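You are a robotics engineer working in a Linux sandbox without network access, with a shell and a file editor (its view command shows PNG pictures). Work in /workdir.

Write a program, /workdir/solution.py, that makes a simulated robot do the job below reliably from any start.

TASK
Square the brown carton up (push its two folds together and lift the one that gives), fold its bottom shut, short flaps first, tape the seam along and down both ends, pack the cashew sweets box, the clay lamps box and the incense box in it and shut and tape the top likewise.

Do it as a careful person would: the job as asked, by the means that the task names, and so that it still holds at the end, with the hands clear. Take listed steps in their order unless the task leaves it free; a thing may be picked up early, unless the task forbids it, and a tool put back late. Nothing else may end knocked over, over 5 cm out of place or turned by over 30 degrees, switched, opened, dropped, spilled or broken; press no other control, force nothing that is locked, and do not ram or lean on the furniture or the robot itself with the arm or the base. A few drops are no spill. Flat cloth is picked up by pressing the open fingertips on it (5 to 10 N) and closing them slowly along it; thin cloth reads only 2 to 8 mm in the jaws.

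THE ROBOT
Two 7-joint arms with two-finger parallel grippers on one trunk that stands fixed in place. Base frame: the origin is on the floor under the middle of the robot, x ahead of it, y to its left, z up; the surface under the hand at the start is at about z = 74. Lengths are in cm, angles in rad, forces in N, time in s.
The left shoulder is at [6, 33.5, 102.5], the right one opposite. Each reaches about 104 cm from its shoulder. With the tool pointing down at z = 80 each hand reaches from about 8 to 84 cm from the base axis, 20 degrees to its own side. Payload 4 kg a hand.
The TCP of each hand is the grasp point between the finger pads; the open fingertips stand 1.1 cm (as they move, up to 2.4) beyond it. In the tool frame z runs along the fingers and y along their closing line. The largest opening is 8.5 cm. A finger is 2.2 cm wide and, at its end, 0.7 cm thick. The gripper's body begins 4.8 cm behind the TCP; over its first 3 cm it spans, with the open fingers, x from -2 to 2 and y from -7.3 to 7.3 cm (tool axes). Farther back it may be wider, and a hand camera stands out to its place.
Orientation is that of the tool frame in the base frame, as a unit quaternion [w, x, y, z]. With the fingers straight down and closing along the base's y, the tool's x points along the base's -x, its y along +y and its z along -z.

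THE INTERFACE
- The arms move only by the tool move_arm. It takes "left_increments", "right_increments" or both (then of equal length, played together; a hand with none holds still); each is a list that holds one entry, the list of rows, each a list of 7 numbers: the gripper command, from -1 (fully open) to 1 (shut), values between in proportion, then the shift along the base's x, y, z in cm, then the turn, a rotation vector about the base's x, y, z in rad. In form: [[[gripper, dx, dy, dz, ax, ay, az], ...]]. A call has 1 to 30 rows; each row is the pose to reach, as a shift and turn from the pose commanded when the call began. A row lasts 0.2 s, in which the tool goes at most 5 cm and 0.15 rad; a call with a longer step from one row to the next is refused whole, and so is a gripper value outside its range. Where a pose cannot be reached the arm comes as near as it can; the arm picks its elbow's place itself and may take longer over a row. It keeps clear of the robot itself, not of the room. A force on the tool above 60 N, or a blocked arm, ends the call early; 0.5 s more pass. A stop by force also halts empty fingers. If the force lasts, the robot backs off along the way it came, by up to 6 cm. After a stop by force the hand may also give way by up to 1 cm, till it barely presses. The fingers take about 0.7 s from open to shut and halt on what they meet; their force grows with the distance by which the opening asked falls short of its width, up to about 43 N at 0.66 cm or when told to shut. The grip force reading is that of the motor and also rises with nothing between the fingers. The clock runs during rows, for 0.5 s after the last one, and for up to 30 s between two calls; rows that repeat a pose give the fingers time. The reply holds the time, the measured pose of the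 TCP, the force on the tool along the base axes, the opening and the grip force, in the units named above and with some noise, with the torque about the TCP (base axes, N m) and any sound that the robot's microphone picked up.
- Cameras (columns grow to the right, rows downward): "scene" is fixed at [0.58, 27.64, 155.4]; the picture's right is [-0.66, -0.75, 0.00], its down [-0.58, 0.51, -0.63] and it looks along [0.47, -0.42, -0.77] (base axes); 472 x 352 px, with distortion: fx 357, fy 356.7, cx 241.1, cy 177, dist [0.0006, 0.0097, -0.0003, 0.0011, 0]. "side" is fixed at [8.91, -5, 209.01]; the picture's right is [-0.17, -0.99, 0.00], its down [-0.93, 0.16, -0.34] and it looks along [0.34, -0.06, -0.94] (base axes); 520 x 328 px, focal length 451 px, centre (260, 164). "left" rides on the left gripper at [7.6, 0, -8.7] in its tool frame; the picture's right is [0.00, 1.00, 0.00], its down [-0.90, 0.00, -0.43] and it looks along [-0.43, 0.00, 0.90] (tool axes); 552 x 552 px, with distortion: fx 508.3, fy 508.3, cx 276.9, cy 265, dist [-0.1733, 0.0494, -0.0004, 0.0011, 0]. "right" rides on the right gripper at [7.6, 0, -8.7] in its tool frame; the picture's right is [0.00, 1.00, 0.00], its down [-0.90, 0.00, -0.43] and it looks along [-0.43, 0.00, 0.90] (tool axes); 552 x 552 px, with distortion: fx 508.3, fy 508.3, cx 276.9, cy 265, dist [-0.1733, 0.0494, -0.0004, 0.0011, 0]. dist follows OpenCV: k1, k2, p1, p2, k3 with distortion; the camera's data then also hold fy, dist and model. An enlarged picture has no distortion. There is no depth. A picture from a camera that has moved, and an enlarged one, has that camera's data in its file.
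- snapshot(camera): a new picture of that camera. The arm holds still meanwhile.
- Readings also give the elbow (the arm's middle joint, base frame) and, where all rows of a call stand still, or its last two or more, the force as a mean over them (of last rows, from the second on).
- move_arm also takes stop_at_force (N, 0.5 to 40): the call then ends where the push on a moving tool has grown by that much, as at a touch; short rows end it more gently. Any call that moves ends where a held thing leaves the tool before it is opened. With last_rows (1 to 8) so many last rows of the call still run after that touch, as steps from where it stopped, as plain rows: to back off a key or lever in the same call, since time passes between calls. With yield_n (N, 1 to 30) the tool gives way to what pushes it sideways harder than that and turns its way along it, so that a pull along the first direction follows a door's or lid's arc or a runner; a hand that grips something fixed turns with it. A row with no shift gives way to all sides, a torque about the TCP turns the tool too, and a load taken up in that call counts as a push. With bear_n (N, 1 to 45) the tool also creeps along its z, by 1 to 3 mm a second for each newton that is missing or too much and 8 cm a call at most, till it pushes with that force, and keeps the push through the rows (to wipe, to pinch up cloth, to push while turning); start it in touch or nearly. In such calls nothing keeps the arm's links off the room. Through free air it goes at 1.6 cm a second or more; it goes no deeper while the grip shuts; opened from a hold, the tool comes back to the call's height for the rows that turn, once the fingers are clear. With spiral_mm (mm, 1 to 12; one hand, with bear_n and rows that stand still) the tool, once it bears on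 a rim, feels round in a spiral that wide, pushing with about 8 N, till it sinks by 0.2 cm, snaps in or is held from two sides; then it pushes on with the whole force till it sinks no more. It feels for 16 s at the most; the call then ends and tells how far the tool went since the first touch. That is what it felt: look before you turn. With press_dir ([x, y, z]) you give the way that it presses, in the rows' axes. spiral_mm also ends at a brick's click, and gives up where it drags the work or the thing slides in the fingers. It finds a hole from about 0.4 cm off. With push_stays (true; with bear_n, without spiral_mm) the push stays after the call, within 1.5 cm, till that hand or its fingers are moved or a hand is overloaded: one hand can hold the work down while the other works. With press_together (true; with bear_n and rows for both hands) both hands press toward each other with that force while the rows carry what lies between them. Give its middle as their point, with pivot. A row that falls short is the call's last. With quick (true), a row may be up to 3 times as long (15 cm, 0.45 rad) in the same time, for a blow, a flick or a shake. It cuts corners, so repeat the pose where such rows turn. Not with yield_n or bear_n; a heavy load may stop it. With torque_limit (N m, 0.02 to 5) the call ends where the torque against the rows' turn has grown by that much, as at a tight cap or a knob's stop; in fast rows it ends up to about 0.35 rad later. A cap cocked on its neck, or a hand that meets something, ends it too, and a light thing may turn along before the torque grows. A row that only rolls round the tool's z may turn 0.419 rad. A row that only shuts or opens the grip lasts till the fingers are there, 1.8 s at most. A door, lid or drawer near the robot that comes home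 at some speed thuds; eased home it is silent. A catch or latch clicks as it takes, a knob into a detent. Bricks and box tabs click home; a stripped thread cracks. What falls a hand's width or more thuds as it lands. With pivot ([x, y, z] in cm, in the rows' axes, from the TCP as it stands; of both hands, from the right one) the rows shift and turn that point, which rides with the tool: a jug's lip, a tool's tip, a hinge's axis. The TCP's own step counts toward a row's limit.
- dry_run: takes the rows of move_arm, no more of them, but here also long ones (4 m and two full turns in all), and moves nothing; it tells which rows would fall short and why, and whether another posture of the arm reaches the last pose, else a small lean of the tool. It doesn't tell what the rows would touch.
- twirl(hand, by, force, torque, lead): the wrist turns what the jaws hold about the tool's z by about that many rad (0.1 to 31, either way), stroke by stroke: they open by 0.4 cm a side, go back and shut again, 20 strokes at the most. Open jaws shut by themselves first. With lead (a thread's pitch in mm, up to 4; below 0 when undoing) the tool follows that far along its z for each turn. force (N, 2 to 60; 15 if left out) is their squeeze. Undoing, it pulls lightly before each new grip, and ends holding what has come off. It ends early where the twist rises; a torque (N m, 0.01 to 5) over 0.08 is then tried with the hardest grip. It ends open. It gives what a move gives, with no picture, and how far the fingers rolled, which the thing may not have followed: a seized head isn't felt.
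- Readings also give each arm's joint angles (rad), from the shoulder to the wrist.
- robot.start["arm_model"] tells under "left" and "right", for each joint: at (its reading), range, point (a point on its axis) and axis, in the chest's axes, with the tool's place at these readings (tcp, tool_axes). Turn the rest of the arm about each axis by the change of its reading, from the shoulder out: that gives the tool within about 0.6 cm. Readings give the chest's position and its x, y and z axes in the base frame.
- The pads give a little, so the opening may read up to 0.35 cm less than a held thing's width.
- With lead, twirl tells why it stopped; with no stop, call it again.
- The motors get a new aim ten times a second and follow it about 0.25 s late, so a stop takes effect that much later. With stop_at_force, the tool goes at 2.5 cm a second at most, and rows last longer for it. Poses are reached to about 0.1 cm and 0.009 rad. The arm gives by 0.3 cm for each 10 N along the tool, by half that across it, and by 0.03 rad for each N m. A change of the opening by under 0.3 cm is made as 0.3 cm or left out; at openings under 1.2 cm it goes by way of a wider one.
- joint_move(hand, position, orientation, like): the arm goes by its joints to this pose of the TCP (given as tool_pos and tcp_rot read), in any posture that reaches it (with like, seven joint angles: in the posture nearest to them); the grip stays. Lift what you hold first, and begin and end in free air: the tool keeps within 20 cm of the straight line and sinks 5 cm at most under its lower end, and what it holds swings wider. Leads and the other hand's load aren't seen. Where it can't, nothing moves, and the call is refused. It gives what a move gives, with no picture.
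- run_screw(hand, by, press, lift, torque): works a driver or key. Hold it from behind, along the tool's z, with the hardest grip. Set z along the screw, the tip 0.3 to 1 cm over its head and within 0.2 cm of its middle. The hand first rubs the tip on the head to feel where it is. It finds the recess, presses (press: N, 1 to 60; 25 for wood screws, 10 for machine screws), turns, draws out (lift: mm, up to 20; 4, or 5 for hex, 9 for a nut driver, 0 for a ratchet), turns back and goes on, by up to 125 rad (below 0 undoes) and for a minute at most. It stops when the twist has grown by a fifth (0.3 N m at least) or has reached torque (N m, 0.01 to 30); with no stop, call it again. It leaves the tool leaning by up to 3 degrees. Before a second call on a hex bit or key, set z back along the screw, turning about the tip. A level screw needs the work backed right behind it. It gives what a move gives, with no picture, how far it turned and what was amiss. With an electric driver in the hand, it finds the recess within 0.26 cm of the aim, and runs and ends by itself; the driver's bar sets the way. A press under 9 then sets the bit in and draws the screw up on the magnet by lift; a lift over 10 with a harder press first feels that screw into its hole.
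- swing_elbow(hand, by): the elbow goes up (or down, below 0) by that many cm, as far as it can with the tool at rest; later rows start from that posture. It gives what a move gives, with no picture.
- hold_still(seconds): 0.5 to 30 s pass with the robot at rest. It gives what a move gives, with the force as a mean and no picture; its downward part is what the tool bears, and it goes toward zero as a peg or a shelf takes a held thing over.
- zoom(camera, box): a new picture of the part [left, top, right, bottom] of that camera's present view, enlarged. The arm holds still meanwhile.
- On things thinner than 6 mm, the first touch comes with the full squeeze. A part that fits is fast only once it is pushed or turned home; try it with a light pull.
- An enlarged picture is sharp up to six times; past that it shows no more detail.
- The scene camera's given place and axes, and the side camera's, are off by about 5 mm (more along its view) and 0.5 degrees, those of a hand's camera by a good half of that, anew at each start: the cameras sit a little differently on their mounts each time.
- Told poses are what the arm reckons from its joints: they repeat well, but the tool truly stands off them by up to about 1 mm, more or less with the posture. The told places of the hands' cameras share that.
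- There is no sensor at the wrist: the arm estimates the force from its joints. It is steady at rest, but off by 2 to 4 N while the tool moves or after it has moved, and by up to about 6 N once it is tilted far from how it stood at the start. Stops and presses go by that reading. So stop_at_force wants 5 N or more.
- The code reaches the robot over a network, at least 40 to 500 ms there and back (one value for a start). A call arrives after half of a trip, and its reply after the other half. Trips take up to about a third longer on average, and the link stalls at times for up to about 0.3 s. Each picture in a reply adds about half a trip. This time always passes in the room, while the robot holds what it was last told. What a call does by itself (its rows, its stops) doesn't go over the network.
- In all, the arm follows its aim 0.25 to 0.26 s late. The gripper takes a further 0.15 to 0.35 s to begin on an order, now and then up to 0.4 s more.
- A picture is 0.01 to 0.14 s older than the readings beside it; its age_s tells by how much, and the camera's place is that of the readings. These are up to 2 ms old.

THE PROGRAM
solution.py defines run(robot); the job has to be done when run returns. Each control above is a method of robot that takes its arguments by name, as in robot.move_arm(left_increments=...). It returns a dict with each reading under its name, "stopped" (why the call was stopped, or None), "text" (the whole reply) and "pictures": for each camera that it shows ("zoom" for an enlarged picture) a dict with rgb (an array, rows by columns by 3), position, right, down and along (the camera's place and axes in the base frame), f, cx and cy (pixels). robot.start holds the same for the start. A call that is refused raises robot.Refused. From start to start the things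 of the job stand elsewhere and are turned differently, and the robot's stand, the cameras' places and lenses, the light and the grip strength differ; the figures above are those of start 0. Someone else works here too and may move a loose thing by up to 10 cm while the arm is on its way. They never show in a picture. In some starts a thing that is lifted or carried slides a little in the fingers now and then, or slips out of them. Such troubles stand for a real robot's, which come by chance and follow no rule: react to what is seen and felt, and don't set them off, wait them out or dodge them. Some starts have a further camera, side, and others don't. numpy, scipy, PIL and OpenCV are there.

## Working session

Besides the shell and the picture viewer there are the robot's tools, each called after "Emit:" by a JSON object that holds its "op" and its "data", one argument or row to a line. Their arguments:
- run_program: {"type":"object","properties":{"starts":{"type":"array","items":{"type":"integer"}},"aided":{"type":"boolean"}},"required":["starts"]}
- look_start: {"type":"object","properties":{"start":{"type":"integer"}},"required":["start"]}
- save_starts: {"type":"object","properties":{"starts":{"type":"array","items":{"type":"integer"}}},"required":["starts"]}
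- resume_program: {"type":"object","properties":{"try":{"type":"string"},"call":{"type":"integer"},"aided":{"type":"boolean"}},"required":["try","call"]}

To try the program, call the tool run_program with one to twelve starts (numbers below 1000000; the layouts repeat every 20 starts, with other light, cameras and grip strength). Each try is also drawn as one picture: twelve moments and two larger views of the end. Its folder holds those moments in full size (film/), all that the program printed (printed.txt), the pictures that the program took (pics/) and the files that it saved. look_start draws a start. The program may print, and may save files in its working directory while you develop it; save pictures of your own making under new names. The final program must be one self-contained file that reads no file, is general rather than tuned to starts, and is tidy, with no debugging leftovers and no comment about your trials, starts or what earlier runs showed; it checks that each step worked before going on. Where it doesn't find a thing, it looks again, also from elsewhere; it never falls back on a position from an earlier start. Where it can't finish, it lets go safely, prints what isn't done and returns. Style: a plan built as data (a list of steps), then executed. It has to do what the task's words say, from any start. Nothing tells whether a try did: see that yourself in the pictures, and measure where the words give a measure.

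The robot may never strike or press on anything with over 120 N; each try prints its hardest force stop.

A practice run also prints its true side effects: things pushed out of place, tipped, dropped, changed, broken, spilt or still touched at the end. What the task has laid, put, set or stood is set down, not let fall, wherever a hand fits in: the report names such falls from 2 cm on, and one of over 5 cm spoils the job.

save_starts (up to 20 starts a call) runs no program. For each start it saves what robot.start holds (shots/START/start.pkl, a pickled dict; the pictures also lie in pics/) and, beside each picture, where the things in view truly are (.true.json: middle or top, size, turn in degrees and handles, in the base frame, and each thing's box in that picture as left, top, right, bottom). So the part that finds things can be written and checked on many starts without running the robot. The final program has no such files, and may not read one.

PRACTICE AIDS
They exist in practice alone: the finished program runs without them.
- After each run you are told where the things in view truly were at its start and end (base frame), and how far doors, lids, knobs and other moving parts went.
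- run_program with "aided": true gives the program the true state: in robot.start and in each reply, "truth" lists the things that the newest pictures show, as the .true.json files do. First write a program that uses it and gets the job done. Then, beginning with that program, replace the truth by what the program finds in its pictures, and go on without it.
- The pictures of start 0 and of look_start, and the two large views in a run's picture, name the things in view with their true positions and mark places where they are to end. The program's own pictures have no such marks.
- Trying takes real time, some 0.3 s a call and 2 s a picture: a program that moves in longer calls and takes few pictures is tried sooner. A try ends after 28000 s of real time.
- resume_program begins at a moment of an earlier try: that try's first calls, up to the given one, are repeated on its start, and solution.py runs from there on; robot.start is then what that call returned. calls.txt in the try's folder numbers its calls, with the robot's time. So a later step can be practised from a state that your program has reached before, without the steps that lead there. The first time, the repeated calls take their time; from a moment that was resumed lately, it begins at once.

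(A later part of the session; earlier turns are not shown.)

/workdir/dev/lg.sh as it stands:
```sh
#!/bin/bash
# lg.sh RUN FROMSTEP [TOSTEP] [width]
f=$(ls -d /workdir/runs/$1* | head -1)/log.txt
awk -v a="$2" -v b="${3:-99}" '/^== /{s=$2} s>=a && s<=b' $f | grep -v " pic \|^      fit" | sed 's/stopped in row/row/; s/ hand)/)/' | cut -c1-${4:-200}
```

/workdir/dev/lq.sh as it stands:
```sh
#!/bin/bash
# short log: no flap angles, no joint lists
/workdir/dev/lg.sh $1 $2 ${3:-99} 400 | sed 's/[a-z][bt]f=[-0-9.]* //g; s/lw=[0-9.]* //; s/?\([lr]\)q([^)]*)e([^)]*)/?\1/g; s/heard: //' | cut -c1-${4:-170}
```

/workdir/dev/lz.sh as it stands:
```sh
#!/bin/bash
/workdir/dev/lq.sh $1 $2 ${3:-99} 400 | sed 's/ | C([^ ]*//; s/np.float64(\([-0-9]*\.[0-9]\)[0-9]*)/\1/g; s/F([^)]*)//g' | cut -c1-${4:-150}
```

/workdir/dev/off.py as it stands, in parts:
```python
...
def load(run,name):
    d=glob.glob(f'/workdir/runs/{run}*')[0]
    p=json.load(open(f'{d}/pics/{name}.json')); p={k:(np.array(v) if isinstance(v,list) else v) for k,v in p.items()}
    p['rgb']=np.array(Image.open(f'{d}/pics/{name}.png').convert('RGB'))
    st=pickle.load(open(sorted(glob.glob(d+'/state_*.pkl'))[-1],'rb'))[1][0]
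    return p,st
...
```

View /workdir/v/a.png

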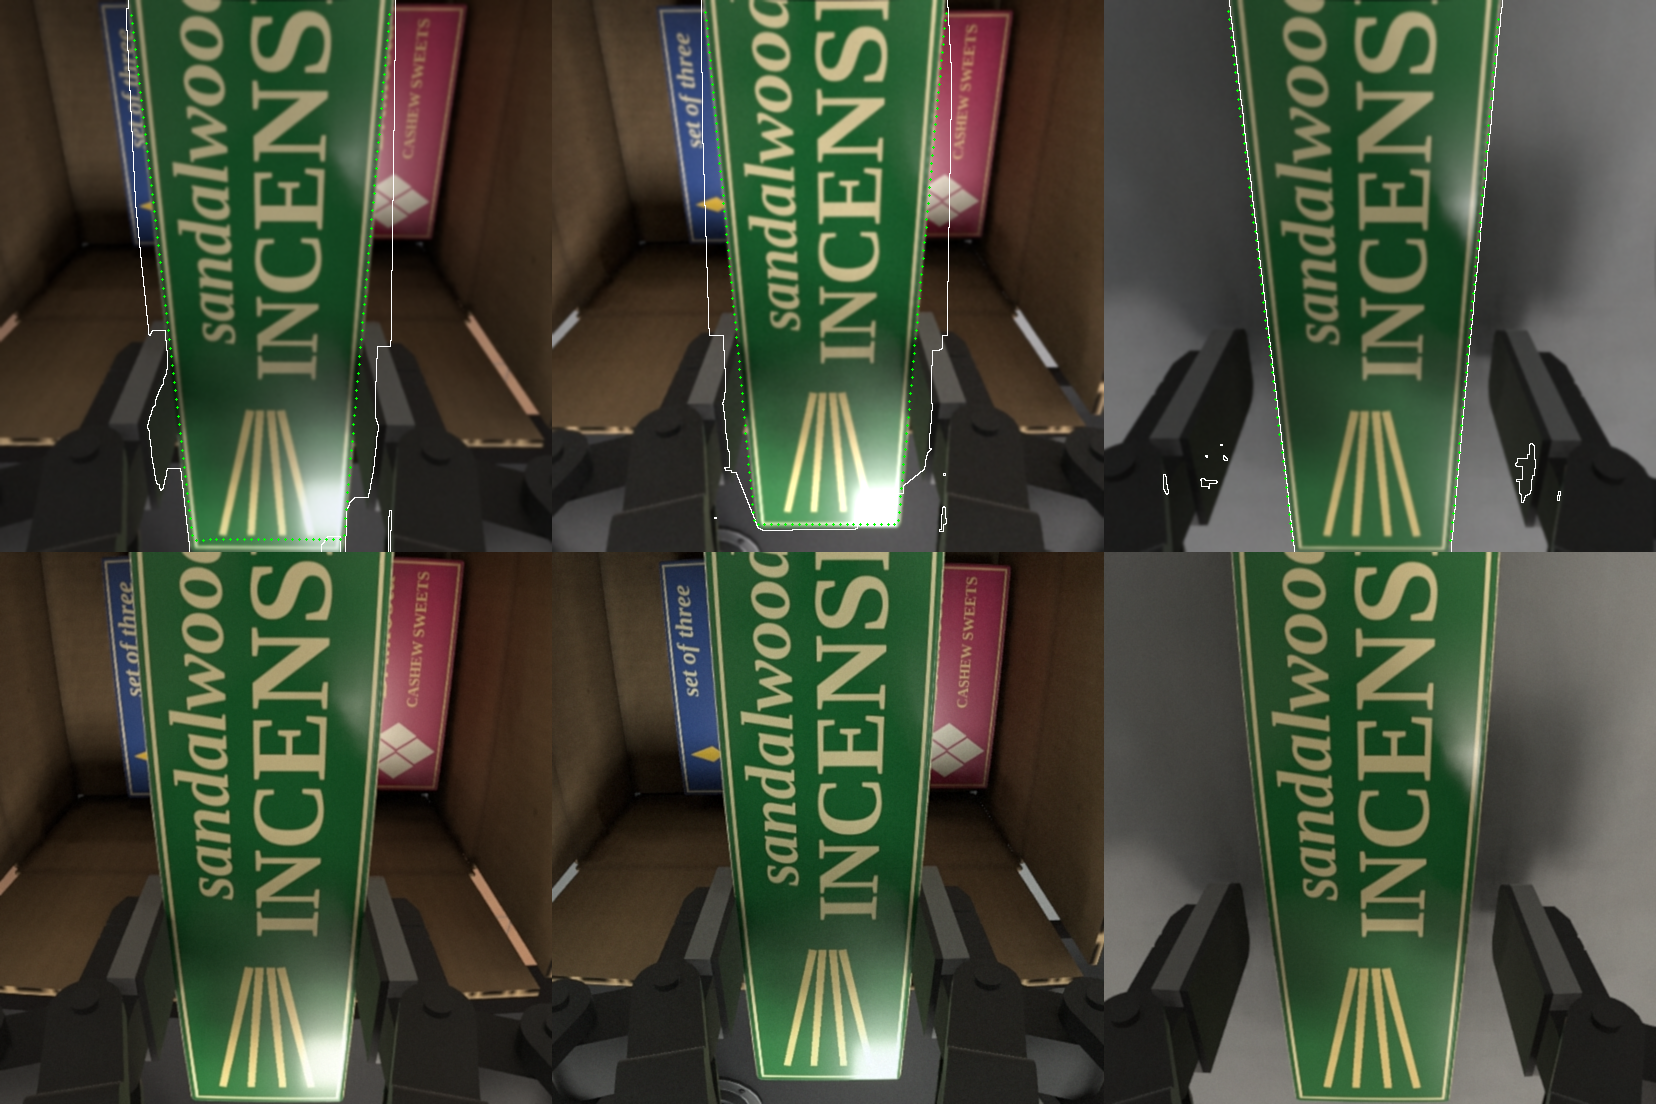

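```bash
cd /workdir/dev; ./lq.sh 051_start32 14 14 400 | sed 's/F([^)]*)//g' | grep -v "look_closely\|take_box:88" | cut -c1-150 | head -90
```

```text
== 14 pack the cashew sweets box
198 400s travel:516 R(50.7,-30.0,119.2)w8.5 | C(53.8,-2.7,79.2)-90,90
   seen find_box cashew sweets box True (50.5,36.4,-28.4)(13.0, 5.6, 3.4) err(-0.04,-0.10,-0.4)
   seen see_hold True (-2.1,0.0,2.6) 0.2
204 409s take_box:890 L(48.6,37.4,76.6)w5.5 | C(53.8,-2.7,79.2)-90,90
   HELD csb (1.5,-3.4,22.4) 0
205 414s pack:954 L(45.4,12.9,98.0)w5.2 | C(53.8,-2.7,79.2)-90,90 ! thud row 22 (left): the held thing left the tool
206 415s back_off:1497 L(45.3,12.9,104.0)w5.2 R(50.7,-29.9,119.2)w8.5 | C(53.8,-2.7,79.2)-90,90
207 418s travel:516 L(41.9,-2.7,112.8)w8.5 | C(53.8,-2.7,79.2)-90,90
   seen find_carton True (45.0,-2.8,-0.5) skew -0.4 folds (1,0,0,2)
   seen find_box cashew sweets box False 
209 421s travel:516 L(48.9,16.0,124.8)w8.5 | C(53.8,-2.7,79.2)-90,90
   seen find_box cashew sweets box True (47.6,15.6,-11.3)(13.0, 5.6, 3.4) err(-0.13,-0.30,-0.3)
   seen find_box cashew sweets box True (47.6,15.7,-11.2)(13.0, 5.6, 3.4) err(-0.05,-0.17,-0.2)
   seen see_hold True (-2.4,0.0,2.6) 0.9
216 430s take_box:890 L(45.6,16.2,76.7)w5.6 | C(15.2,-8.2,79.2)-177,90
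   HELD csb (2.2,0.1,1.2) 5
217 435s pack:954 L(42.9,-7.0,98.1)w5.5 | C(15.2,-8.2,79.2)-177,90
   seen see_hold True (-2.1,0.0,2.4) 8.7
219 436s pack:958 L(42.9,-7.0,96.8)w5.5 | C(15.2,-8.2,79.2)-177,90
220 445s pack:959 L(42.9,-7.1,76.7)w5.5 | C(15.2,-8.2,79.2)-177,90 ! row 25 (left): TOUCH
221 447s pack:963 L(42.9,-7.1,76.7)w6.5 | C(15.2,-8.2,79.2)-177,90
222 450s pack:964 L(42.8,-7.0,98.2)w6.5 | C(15.2,-8.2,79.2)-177,90
223 452s travel:516 L(41.9,-2.8,112.8)w8.5 | C(15.2,-8.2,79.2)-177,90
   seen find_carton False (45.0,-2.8,-0.5) skew -0.4 folds (1,0,0,2)
225 454s travel:516 L(50.3,12.7,118.0)w8.5 R(50.2,-18.2,118.1)w8.5 | C(15.2,-8.2,79.2)-177,90
   seen find_carton True (17.9,-3.0,2.8) skew -0.5 folds (-5,0,-1,0)
   seen find_box cashew sweets box True (45.0,-7.4,-0.7)(13.0, 5.6, 3.4) err(-0.11,-0.30,0.3)
228 456s travel:516 L(48.9,16.0,124.8)w8.5 | C(15.2,-8.2,79.2)-177,90
   seen find_box cashew sweets box True (45.2,-7.6,0.8)(13.0, 5.6, 3.4) err(0.07,-0.55,1.8)
230 458s travel:516 R(50.7,-30.0,119.3)w8.5 |  C(15.2,-8.2,79.2)-177,90
   seen find_box cashew sweets box True (45.1,-7.2,-0.7)(13.0, 5.6, 3.4) err(-0.02,-0.09,0.3)
   MOVED csb (45.1,-7.1,75.7) (46.3,-16.6,75.7) 179.0 0
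   seen see_hold False (-2.1,0.0,2.4) 8.7
236 469s back_off:1497 L(43.0,-7.0,104.0)w7.4 R(50.7,-30.0,119.3)w8.5 | C(15.2,-8.2,79.2)-177,90
237 471s travel:516 L(15.0,-3.1,112.8)w8.5 | C(15.2,-8.2,79.2)-177,90
   seen find_carton False (17.9,-3.0,2.8) skew -0.5 folds (-5,0,-1,0)
239 475s travel:516 L(39.5,10.2,119.4)w8.5 R(47.3,-22.4,120.9)w8.5 | C(15.2,-8.2,79.2)-177,90
240 477s elbow:556 L(39.6,10.2,119.4)w8.5 | C(15.2,-8.2,79.2)-177,90 e(12,27,144)
241 479s travel:516 L(46.5,14.1,121.2)w8.5 R(46.3,-20.2,121.5)w8.5 | C(15.2,-8.2,79.2)-177,90 ?l ?r
   seen find_carton False (17.9,-3.0,2.8) skew -0.5 folds (-5,0,-1,0)
244 482s travel:516 L(51.2,-4.6,117.6)w8.5 R(51.0,-35.2,117.8)w8.5 | C(15.2,-8.2,79.2)-177,90
   seen find_carton False (17.9,-3.0,2.8) skew -0.5 folds (-5,0,-1,0)
247 484s travel:516 L(52.7,3.1,117.1)w8.5 R(52.4,-27.0,117.2)w8.5 | C(15.2,-8.2,79.2)-177,90
   seen find_carton True (17.8,-1.7,4.2) skew 5.0 folds (-1,0,0,0)
   seen find_box cashew sweets box True (45.7,-16.9,-3.2)(13.0, 5.6, 3.4) err(-0.55,-0.31,-2.2)
250 487s travel:516 L(49.1,16.0,124.7)w8.5 |  C(15.2,-8.2,79.2)-177,90
   seen find_box cashew sweets box True (46.0,-16.8,-0.5)(13.0, 5.6, 3.4) err(-0.26,-0.20,0.5)
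252 489s travel:516 R(50.7,-29.9,119.4)w8.5 |  C(15.2,-8.2,79.2)-177,90
   seen find_box cashew sweets box True (46.3,-16.6,-1.0)(13.0, 5.6, 3.4) err(0.03,-0.01,0.0)
   seen see_hold True (-2.1,0.0,2.5) -0.0
258 498s take_box:890 L(44.5,-16.6,76.4)w5.6 | C(15.2,-8.2,79.2)-177,90
   HELD csb (1.8,0.1,0.7) 0
259 503s pack:954 L(16.2,-6.0,97.9)w5.6 | C(15.2,-8.2,79.2)-177,90
   seen see_hold True (-2.1,0.0,2.3) -0.7
261 505s pack:958 L(16.2,-6.0,96.6)w5.6 | C(15.2,-8.2,79.2)-177,90
262 507s pack:959 L(16.3,-6.1,95.2)w5.5 | C(15.2,-8.2,79.2)-177,90 ! row 3 (left): TOUCH
263 509s back_off:1497 L(16.3,-6.0,103.9)w5.5 R(50.6,-30.0,119.4)w8.5 | C(15.2,-8.2,79.2)-177,90
264 515s put_box:910 L(44.2,-16.5,79.2)w5.5 | C(15.2,-8.2,79.2)-177,90
265 518s set_down:900 L(44.2,-16.5,76.4)w5.5 | C(15.2,-8.2,79.2)-177,90 ! row 7 (left): TOUCH
266 519s set_down:902 L(44.2,-16.5,76.4)w7.4 | C(15.2,-8.2,79.2)-177,90
267 520s put_box:913 L(44.2,-16.5,84.5)w7.4 | C(15.2,-8.2,79.2)-177,90
268 523s travel:516 L(15.1,-2.1,112.5)w8.5 | C(15.2,-8.2,79.2)-177,90 ! left hand out of reach, approached as far as the arm can: row 10 (row 10: the 
   seen find_carton False (17.8,-1.7,4.2) skew 5.0 folds (-1,0,0,0)
270 526s travel:516 L(39.4,11.5,119.4)w8.5 R(47.3,-21.3,120.9)w8.5 | C(15.2,-8.2,79.2)-177,90
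271 527s travel:516 L(46.3,15.3,121.3)w8.5 R(46.3,-18.9,121.5)w8.5 | C(15.2,-8.2,79.2)-177,90 ?l ?r
   seen find_carton False (17.8,-1.7,4.2) skew 5.0 folds (-1,0,0,0)
274 530s travel:516 L(51.0,-4.8,117.8)w8.5 R(50.8,-35.4,117.8)w8.5 | C(15.2,-8.2,79.2)-177,90
   seen find_carton True (17.2,4.0,5.0) skew 2.0 folds (0,-0,0,0)
   seen find_box cashew sweets box True (45.4,-16.9,-2.4)(13.0, 5.6, 3.4) err(-0.55,-0.29,-2.4)
277 532s travel:516 L(48.9,15.9,124.8)w8.5 |  C(15.2,-8.2,79.2)-177,90
   seen find_box cashew sweets box True (45.8,-16.8,-0.2)(13.0, 5.6, 3.4) err(-0.25,-0.23,-0.2)
279 534s travel:516 R(50.6,-29.9,119.4)w8.5 |  C(15.2,-8.2,79.2)-177,90
   seen find_box cashew sweets box True (46.0,-16.7,-0.8)(13.0, 5.6, 3.4) err(0.00,-0.06,-0.8)
   seen see_hold True (-2.1,0.0,2.6) 0.5
285 544s take_box:890 L(43.9,-16.7,76.6)w5.5 | C(15.2,-8.2,79.3)-177,90
   HELD csb (2.1,0.0,0.9) 0
286 549s pack:954 L(15.4,-0.4,98.1)w5.5 | C(15.2,-8.2,79.3)-177,90
   seen see_hold True (-2.1,0.0,2.4) 3.4
288 551s pack:958 L(15.5,-0.4,96.9)w5.5 | C(15.2,-8.2,79.3)-177,90
289 558s pack:959 L(15.4,-0.4,81.8)w5.5 | C(15.3,-8.2,79.4)180,90 ! row 20 (left): TOUCH
290 561s back_off:1497 L(15.5,-0.5,103.8)w5.5 R(50.6,-30.0,119.4)w8.5 | C(14.6,-8.1,79.3)-180,90
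291 568s put_box:910 L(44.0,-16.7,79.2)w5.5 | C(14.6,-8.1,79.3)-180,90
292 570s set_down:900 L(44.0,-16.7,76.6)w5.5 | C(14.6,-8.1,79.3)-180,90 ! row 7 (left): TOUCH
293 571s set_down:902 L(44.0,-16.7,76.7)w7.4 | C(14.6,-8.1,79.3)-180,90
294 573s put_box:913 L(44.0,-16.7,84.7)w7.4 | C(14.6,-8.1,79.3)-180,90
295 578s travel:516 L(14.2,3.8,112.9)w8.5 | C(14.6,-8.1,79.3)-180,90
   seen find_carton True (15.0,-2.2,0.3) skew 0.4 folds (4,0,-6,-6)
   seen find_box cashew sweets box True (45.7,-16.9,-0.4)(13.0, 5.6, 3.4) err(-0.49,-0.07,0.6)
   REFUSED joint_move travel:513 it found no way there; nothing moved
```

View /workdir/runs/051_start32/film.png

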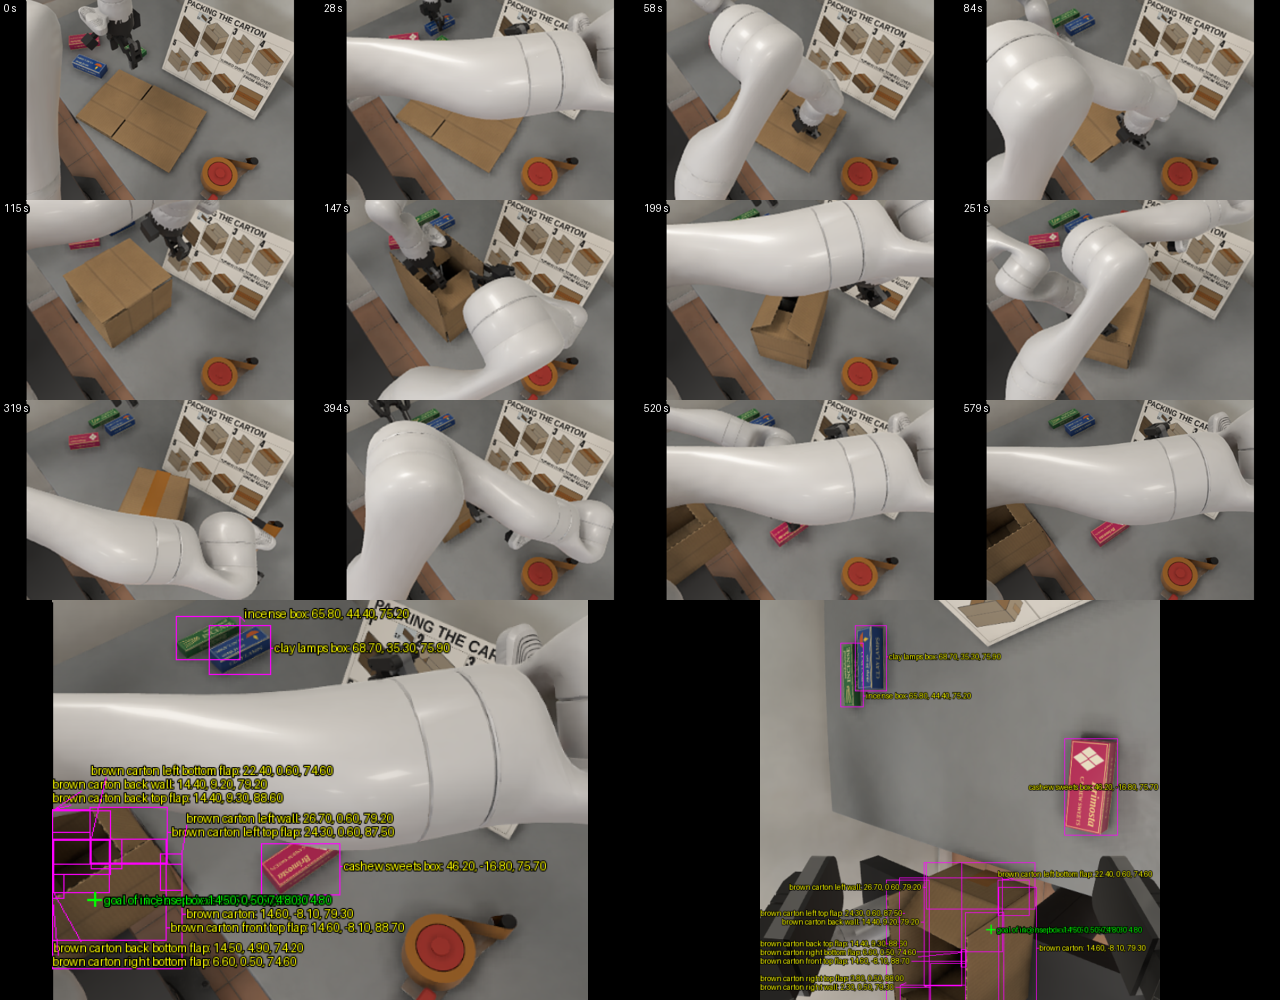

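```bash
cd /workdir/dev; ./lg.sh 051_start32 14 14 400 | grep -E -A1 "^21[0-6] " | cut -c1-260; ./lq.sh 051_start37 10 10 400 | cut -c1-260; ./lq.sh 051_start23 1 1 400 | grep -B6 -A2 "TOUCH" | grep -A8 -B3 MOVED | cut -c1-150; for s in 32 31 37; do grep -B3 "held thing left" ../runs/051_start$s/log.txt | grep -v " fit \| pic " | cut -c1-110; done
```

```text
211 423s look_closely:868 L(51.5,14.4,92.6)F(-8,1,36)w8.7 | bbf=90.2 btf=1.3 fbf=90.2 lbf=89.9 lw=89.8 rbf=89.9 C(53.7,-2.7,79.3)-91,90
   seen find_box cashew sweets box True (47.6,15.7,-11.2)(13.0, 5.6, 3.4) err(-0.05,-0.17,-0.2)
213 426s take_box:885 L(45.6,16.1,80.1)F(1,0,1)w7.4 | bbf=90.2 fbf=90.2 lbf=89.9 ltf=33.5 lw=89.8 rbf=89.9 C(15.8,-8.2,79.3)-177,90
214 428s take_box:886 L(45.6,16.2,76.6)F(1,-0,1)w7.4 | bbf=90.1 fbf=90.1 lbf=89.9 ltf=33.5 lw=89.8 rbf=89.9 C(15.2,-8.2,79.2)-177,90
   seen see_hold True (-2.4,0.0,2.6) 0.9
216 430s take_box:890 L(45.6,16.2,76.7)F(0,-0,1)w5.6 | bbf=90.1 fbf=90.1 lbf=89.9 ltf=33.5 lw=89.8 rbf=89.9 C(15.2,-8.2,79.2)-177,90
   HELD csb (2.2,0.1,1.2) 5
== 10 turn the taped bottom straight
169 336s swivel:1208 L(40.6,-7.0,104.2)F(0,3,0)w6.0 R(53.9,-30.0,104.0)F(-2,1,-0)w6.0 | C(42.3,-10.5,87.6)-145,90 ?r ! right hand out of reach, approached as far as the arm can: row 10 (row 10: joint 6, 7 at its end (1 is at the shoulder); short by 1.5 cm and 
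170 337s elbow:556 R(53.9,-30.0,104.0)F(-2,2,-0)w6.0 | C(42.3,-10.5,87.6)-145,90 e(35,-13,125) ?r
171 338s back_off:1497 L(40.6,-6.9,110.2)F(1,3,-0)w6.0 R(53.9,-30.0,104.0)F(-2,1,-0)w6.0 | C(42.3,-10.5,87.6)-145,90 ?r ! left hand out of reach, approached as far as the arm can: row 4 (row 4: the arm would meet the other arm; short by 1.8 cm and 0.0 rad)
172 355s travel:513 R(50.8,-33.0,117.8)F(-1,0,1)w6.0 | C(42.3,-10.5,87.6)-145,90
173 357s travel:516 L(50.8,-2.4,117.8)F(1,1,0)w8.5 R(50.8,-33.0,117.8)F(-1,1,-1)w8.5 | C(42.3,-10.5,87.6)-145,90
   seen find_carton True (47.2,-17.9,-55.1) skew 0.4 folds (90,90,90,90)
176 361s swivel:1208 L(40.8,-7.5,90.3)F(-0,2,1)w6.0 R(53.6,-28.3,90.3)F(-2,-0,-0)w6.0 | C(42.3,-10.5,87.6)-145,90
177 362s clamp:1101 L(42.1,-9.0,90.3)F(-3,13,4)w6.1 R(52.5,-27.0,90.4)F(1,-12,-1)w6.1 | C(42.7,-10.6,87.6)-147,90
178 366s swivel:1210 L(36.2,-7.3,90.9)F(-11,5,0)w6.1 R(56.9,-9.1,91.3)F(9,-4,-0)w6.1 | C(37.9,-7.6,88.3)-92,89
179 368s swivel:1211 L(34.4,-7.4,90.3)F(0,1,1)w6.0 R(58.7,-8.6,90.3)F(-1,2,-1)w6.0 | C(37.8,-7.6,87.6)-91,90
180 369s swivel:1212 L(33.9,-7.4,104.4)F(1,2,0)w6.0 R(59.2,-8.7,104.3)F(-2,0,-1)w6.0 | C(37.8,-7.6,87.6)-91,90
181 371s travel:516 L(50.6,7.3,118.0)F(-0,1,1)w8.5 R(50.6,-23.3,118.0)F(-2,1,-1)w8.5 | C(37.8,-7.6,87.6)-91,90
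   seen find_carton True (46.5,-7.9,-1.3) skew -0.2 folds (90,90,90,90)
   done 10 at call 183
29 51s put_box:913 L(52.0,27.0,85.2)F(1,0,-2)w7.0 | lw=2
30 55s look_closely:868 L(64.3,8.9,90.8)F(1,-1,1)w8.5 | lw=2
   seen find_box incense box True (60.7,7.1,26.5)(15.0, 4.2, 2.4) err(-0.00,0.08,0.5)
   MOVED ib (60.7,7.0,75.2) (58.3,11.6,75.2) -156.0 0
32 57s take_box:885 L(58.8,6.1,80.5)F(1,-1,-0)w6.0 | C(45.3,-13.4,74.2)-116,0
33 59s take_box:886 L(58.8,6.1,78.3)F(1,-1,1)w6.0 | C(45.3,-13.4,74.2)-116,0 ! row 7 (left): TOUCH
34 62s back_off:1497 L(58.8,6.2,104.0)F(1,-0,-0)w6.0 R(50.4,-37.4,119.4)F(1,-1,1)w8.5 | C(45.3,-13.4,74.2)-116,0
35 64s travel:516 L(48.8,16.0,124.8)F(3,-1,0)w8.5 |  C(45.3,-13.4,74.2)-116,0
--
39 69s take_box:885 L(56.4,10.8,80.3)F(1,-2,-1)w6.0 | C(45.3,-13.4,74.2)-116,0
40 71s take_box:886 L(56.4,10.8,76.8)F(-1,-1,-2)w6.0 | C(45.3,-13.4,74.2)-116,0
   seen see_hold True (-2.0,0.0,2.9) -0.3
79 153s fold_flaps:1181 L(43.3,-3.0,93.9)F(0,4,15)w8.5 R(48.1,-14.1,95.1)F(0,-4,8)w0.5 | bbf=65.1 fbf=6.9 ftf=
80 154s fold_flaps:1182 L(41.8,-2.8,99.0)F(2,-1,-2)w8.5 R(48.1,-14.0,95.1)F(1,-2,7)w0.5 | bbf=65.4 fbf=1.1 ftf
81 158s fold_flaps:1183 L(33.5,-3.6,101.2)F(0,-1,-1)w0.0 R(48.1,-14.0,95.1)F(0,-3,7)w0.5 | bbf=65.6 fbf=1.1 ft
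82 161s fold_flaps:1184 L(38.1,-3.5,101.1)F(-3,-0,0)w0.0 | bbf=67.4 btf=2.5 fbf=11.1 lbf=89.2 lw=92 rbf=87.7 C
--
   HELD rtg (3.5,-1.7,3.9) 1
108 213s grasp_gun:1318 R(44.1,-48.2,79.1)F(3,-2,-1)w2.2 | bbf=48.5 btf=1.4 fbf=49.4 lbf=87.2 lw=90 rbf=87.3 C
   HELD rtg (-5.5,0.9,11.6) 0
109 214s grasp_gun:1319 R(44.2,-48.2,89.0)F(2,-2,2)w0.0 | bbf=48.5 btf=1.4 fbf=49.4 lbf=87.2 lw=90 rbf=87.3 C(
--
133 251s roll:1375 L(42.7,-20.9,94.2)F(-0,1,24)w8.6 R(58.2,-11.1,107.7)F(4,5,-4)w2.2 | bbf=90.3 btf=2.5 fbf=90
134 256s roll:1375 L(42.7,-20.8,94.2)F(0,1,24)w8.7 R(56.2,-12.4,113.6)F(0,2,7)w2.2 | bbf=90.3 btf=2.4 fbf=90.3
135 262s roll:1375 L(42.7,-20.8,94.2)F(0,1,24)w8.7 R(50.3,-16.4,113.6)F(-0,3,5)w2.2 | bbf=90.3 btf=2.4 fbf=90.
136 264s tape_seam:1395 L(42.5,-20.5,94.5)F(1,-1,-2)w8.5 | bbf=90.3 fbf=90.3 lbf=90 lw=89.8 rbf=90 C(42.4,-10.
--
150 305s roll:1375 L(43.7,-11.6,94.8)F(0,-0,22)w6.7 R(27.9,-31.6,104.6)F(-3,-1,-3)w2.3 | bbf=90.2 btf=1.6 fbf=
151 306s roll:1375 L(43.7,-11.6,94.8)F(1,-0,21)w6.7 R(28.8,-31.0,105.4)F(-5,-2,-1)w2.2 | bbf=90.2 btf=1.6 fbf=
152 308s roll:1375 L(43.7,-11.6,94.8)F(1,-0,21)w6.7 R(25.2,-33.4,109.7)F(-1,0,-3)w2.2 | bbf=90.2 btf=1.6 fbf=9
153 309s tape_seam:1410 L(43.5,-11.5,95.9)F(0,-2,-1)w6.5 | bbf=90.2 fbf=90.2 ftf=1.1 lbf=90 lw=89.8 rbf=90 C(4
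--
   seen see_hold True (-2.1,0.0,2.6) 0.2
204 409s take_box:890 L(48.6,37.4,76.6)F(-0,0,1)w5.5 | bbf=90.2 btf=1.3 fbf=90.2 lbf=89.9 lw=89.8 C(53.8,-2.7,
   HELD csb (1.5,-3.4,22.4) 0
205 414s pack:954 L(45.4,12.9,98.0)F(-0,-0,-0)w5.2 | bbf=90.2 btf=1.3 fbf=90.2 lbf=89.9 lw=89.8 rbf=89.9 C(53.
   seen see_hold True (-2.1,0.0,3.0) 1.3
33 51s take_box:890 L(39.2,-5.5,77.1)F(0,1,2)w5.1 | lw=2 C(41.5,-21.5,74.2)-90,0
   HELD clb (-1.9,3.7,5.8) 0
34 53s put_box:910 L(43.2,-1.8,81.7)F(-0,-0,-0)w4.7 | lw=2 C(41.5,-21.5,74.2)-90,0 ! stopped in row 6 (left ha
--
99 191s fold_flaps:1181 R(46.7,-21.2,95.2)F(3,-5,7)w0.5 | bbf=65 fbf=-1.5 ftf=1.1 lbf=94.8 lw=92.1 rbf=94.4 C(
100 192s fold_flaps:1182 L(40.3,-10.1,98.9)F(0,-1,-2)w8.5 R(46.7,-21.1,95.2)F(-0,-4,5)w0.5 | bbf=65 fbf=-1.5 f
101 196s fold_flaps:1183 L(32.0,-10.9,101.2)F(1,1,-1)w0.0 R(46.6,-21.1,95.2)F(-1,-4,5)w0.5 | bbf=65.1 fbf=-1.5
102 198s fold_flaps:1184 L(36.6,-10.8,101.0)F(-3,2,-0)w0.0 | bbf=67 btf=2.6 fbf=11.8 lbf=89.2 lw=91.9 rbf=87.6
--
142 266s roll:1375 L(43.0,-20.9,94.2)F(2,1,22)w8.7 R(58.4,-11.3,107.4)F(7,2,-4)w2.2 | bbf=90.3 btf=1.8 fbf=90.
143 272s roll:1375 L(43.0,-20.9,94.2)F(2,1,22)w8.7 R(56.2,-12.7,113.5)F(3,-2,9)w2.2 | bbf=90.3 btf=1.9 fbf=90.
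144 277s roll:1375 L(43.0,-20.9,94.2)F(2,0,22)w8.7 R(50.4,-16.3,113.5)F(2,-1,7)w2.2 | bbf=90.3 btf=1.9 fbf=90.
145 279s tape_seam:1395 L(42.8,-20.6,94.8)F(1,-1,-1)w8.5 | bbf=90.3 fbf=90.3 lbf=90 lw=89.7 rbf=90 C(42.6,-10.
--
159 319s roll:1375 L(44.0,-11.8,94.8)F(1,1,23)w6.8 R(26.2,-32.1,102.4)F(-6,-6,-1)w2.3 | bbf=90.2 fbf=90.3 ftf=
160 320s roll:1375 L(44.0,-11.8,94.8)F(1,1,24)w6.8 R(27.5,-31.3,104.5)F(-2,-0,-6)w2.3 | bbf=90.2 fbf=90.3 ftf=
161 322s roll:1375 L(44.0,-11.8,94.8)F(1,2,24)w6.8 R(24.8,-33.1,109.6)F(-1,-2,-6)w2.2 | bbf=90.2 fbf=90.3 ftf=
162 323s tape_seam:1410 L(43.9,-11.5,95.6)F(2,1,-2)w6.5 R(24.8,-33.1,109.6)F(1,-2,-6)w2.2 | bbf=90.2 fbf=90.3 
135 248s roll:1375 L(42.7,-20.9,94.2)F(1,1,24)w8.7 R(57.9,-10.9,108.0)F(1,2,-3)w2.2 | bbf=90.3 btf=2.2 fbf=90.
136 254s roll:1375 L(42.7,-20.9,94.2)F(1,-0,24)w8.7 R(55.7,-12.3,114.0)F(-1,0,8)w2.2 | bbf=90.3 btf=2.2 fbf=90
137 259s roll:1375 L(42.7,-20.9,94.2)F(1,-0,24)w8.7 R(50.1,-16.2,114.0)F(-0,1,6)w2.2 | bbf=90.3 btf=2.2 fbf=90
138 261s tape_seam:1395 L(42.5,-20.6,94.6)F(-0,-0,1)w8.5 | bbf=90.3 fbf=90.3 lbf=90 lw=89.5 rbf=90 C(42.1,-10.
--
153 303s roll:1375 L(43.6,-11.6,94.9)F(2,3,24)w6.7 R(27.2,-31.8,104.8)F(-4,-3,-4)w2.2 | bbf=90.2 fbf=90.2 lbf=
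154 304s roll:1375 L(43.6,-11.6,94.9)F(1,4,25)w6.7 R(28.1,-31.2,105.5)F(-6,-3,-2)w2.2 | bbf=90.2 fbf=90.2 lbf=
155 306s roll:1375 L(43.6,-11.6,94.9)F(2,4,25)w6.7 R(24.4,-33.5,109.9)F(-4,0,-5)w2.2 | bbf=90.2 fbf=90.2 lbf=9
156 308s tape_seam:1410 L(43.3,-11.5,95.8)F(0,3,1)w6.4 R(24.5,-33.5,109.8)F(-4,0,-5)w2.2 | bbf=90.2 fbf=90.2 f
--
   seen see_hold True (-2.1,0.0,2.8) -0.5
313 631s take_box:890 L(67.9,22.0,76.9)F(1,1,1)w4.1 | bbf=90.1 fbf=90.1 ftf=1.2 lbf=89.9 lw=89.5 rbf=89.9 C(55
   HELD ib (-0.3,-1.6,23.1) 0
314 634s pack:954 L(66.3,19.8,98.3)F(1,1,0)w3.7 | bbf=90.1 fbf=90.1 ftf=1.2 lbf=89.9 lw=89.5 C(55.3,-7.9,79.2)
```

```bash
cd /workdir/dev; python3 - <<'E'
import pickle,numpy as np
np.set_printoptions(precision=2,suppress=True,linewidth=200)
m=pickle.load(open('/workdir/runs/051_start37/moves.pkl','rb'))
print(type(m),len(m)); x=m[0] if isinstance(m,list) else list(m.items())[0]
print([type(a) if not isinstance(a,dict) else list(a)[:30] for a in x] if not isinstance(x,dict) else list(x))
E
./lg.sh 051_start37 7 10 400 | grep -v "HELD\|seen" | sed 's/ L([^ ]*//; s/F([^|]*|.*)-1[0-9]*,90//' | cut -c1-120 | grep -v "roll:\|press_down"; grep -n "moves" wrap.py
```

```text
<class 'list'> 262
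[<class 'str'>, <class 'numpy.ndarray'>, <class 'list'>, <class 'numpy.ndarray'>]
== 7 take the tape gun for the bottom
117 219s travel:516 R(54.2,-51.9,100.9)
119 222s close_on_handle:1270 R(49.4,-53.3,82.7) ?rq(-0.9,0.7,-0.0,2.3,-1.9,0.7,2.9)e(23,-53,135)
120 226s close_on_handle:1271 R(49.4,-53.4,77.3) ?rq(-0.8,0.8,0.1,2.3,-2.0,0.8,3.0)e(28,-56,131)
121 227s close_on_handle:1273 R(49.4,-53.4,77.3) ?rq(-0.8,0.8,0.1,2.3,-2.0,0.8,3.0)e(28,-56,131)
123 229s grasp_gun:1318 R(49.4,-53.4,79.2) ?rq(-0.8,0.8,0.1,2.3,-2.0,0.8,3.0)e(27,-54,132)
124 231s grasp_gun:1319 R(54.0,-51.8,100.8)
125 235s travel:516 R(47.3,-45.4,105.1)
   done 7 at call 126
== 8 tape the bottom seam
128 237s tape_seam:1383 | bbf=48.6 btf=1.1 fbf=50.2 lbf=87.2 lw=90 rbf=87.4 C(42.2,-10.7,87.6)-146,90
133 246s tape_seam:1386 R(60.6,-9.1,107.4)
138 261s tape_seam:1395 | bbf=90.3 fbf=90.3 lbf=90 lw=89.5 rbf=90 C(42.1,-10.6,87.6)-146,90 ! heard: rip row 4 (left): t
139 262s tape_seam:1395 | bbf=90.3 fbf=90.3 lbf=90 lw=89.5 rbf=90 C(42.1,-10.6,87.6)-146,90
140 264s tape_seam:1396 | bbf=90.3 fbf=90.3 lbf=90 lw=89.5 rbf=90 C(42.1,-10.6,87.6)-146,90
141 266s elbow:556 | bbf=90.3 fbf=90.3 lbf=90 lw=89.5 rbf=90 C(42.1,-10.6,87.6)-146,90 e(20,25,141)
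142 268s tape_seam:1396 | bbf=90.3 fbf=90.3 lbf=90 lw=89.5 rbf=90 C(42.1,-10.6,87.6)-146,90
143 270s elbow:556 | bbf=90.3 fbf=90.3 lbf=90 lw=89.5 rbf=90 C(42.1,-10.6,87.6)-146,90 e(21,27,141)
144 272s tape_seam:1396 | bbf=90.2 fbf=90.2 lbf=90 lw=89.5 rbf=90 C(42.1,-10.6,87.6)-146,90
156 308s tape_seam:1410 R(24.5,-33.5,109.8) ! row 4 (left): the held thing left the tool
157 309s tape_seam:1410 R(24.5,-33.5,109.8)
158 311s tape_seam:1411 R(47.2,-45.3,105.7)
159 314s travel:516 | bbf=90.2 fbf=90.2 lbf=90 lw=89.5 rbf=90 C(42.3,-10.5,87.6)-145,90
   done 8 at call 160
== 9 put the tape gun back after the bottom
161 318s travel:516 R(54.1,-51.9,100.9)
163 320s return_gun:1346 R(48.7,-53.5,80.1) ?rq(-1.6,1.2,-1.1,2.2,-0.8,-0.4,2.1)e(5,-72,118)
164 323s set_down:900 R(48.7,-53.5,77.2) ?rq(-1.6,1.3,-1.1,2.2,-0.7,-0.4,2.1)e(4,-74,114) ! row 8 (right): TOUCH
165 324s set_down:902 R(48.6,-53.5,77.2) ?rq(-1.6,1.3,-1.1,2.2,-0.7,-0.4,2.1)e(5,-73,115)
166 329s elbow:556 R(48.7,-53.5,77.2) e(22,-60,130) ?rq(-1.0,0.9,-0.2,2.3,1.0,-0.6,0.1)e(22,-60,130)
167 332s return_gun:1349 R(54.0,-51.9,100.8)
   done 9 at call 168
== 10 turn the taped bottom straight
169 336s swivel:1208 R(53.9,-30.0,104.0) ?rq(0.6,1.0,1.9,1.6,1.8,-2.0,-3.1)e(35,-13,125) ! right hand out of reach, appr
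170 337s elbow:556 R(53.9,-30.0,104.0) e(35,-13,125) ?rq(0.6,1.0,1.9,1.6,1.8,-2.0,-3.1)e(35,-13,125)
171 338s back_off:1497 R(53.9,-30.0,104.0) ?rq(0.6,1.0,1.9,1.6,1.8,-2.0,-3.1)e(35,-13,125) ! left hand out of reach, app
172 355s travel:513 R(50.8,-33.0,117.8)
173 357s travel:516 R(50.8,-33.0,117.8)
176 361s swivel:1208 R(53.6,-28.3,90.3)
177 362s clamp:1101 R(52.5,-27.0,90.4)
178 366s swivel:1210 R(56.9,-9.1,91.3)F(9,-4,-0)w6.1 | bbf=90.2 fbf=90.2 lbf=89.9 lw=89.5 rbf=89.9 C(37.9,-7.6,88.3)-92,
179 368s swivel:1211 R(58.7,-8.6,90.3)F(-1,2,-1)w6.0 | bbf=90.2 fbf=90.2 lbf=89.9 lw=89.5 rbf=89.9 C(37.8,-7.6,87.6)-91,
180 369s swivel:1212 R(59.2,-8.7,104.3)F(-2,0,-1)w6.0 | bbf=90.2 fbf=90.2 lbf=89.9 lw=89.5 rbf=89.9 C(37.8,-7.6,87.6)-91
181 371s travel:516 R(50.6,-23.3,118.0)F(-2,1,-1)w8.5 | bbf=90.2 fbf=90.2 lbf=89.9 lw=89.5 rbf=89.9 C(37.8,-7.6,87.6)-91
   done 10 at call 183
113:_moves = []
122:        _moves.extend((h, q0[h], [(r[h].at, r[h].axes) for r in rows], self.joints(h)) for h in q0)
123:        pickle.dump(_moves, open('moves.pkl', 'wb'))
```

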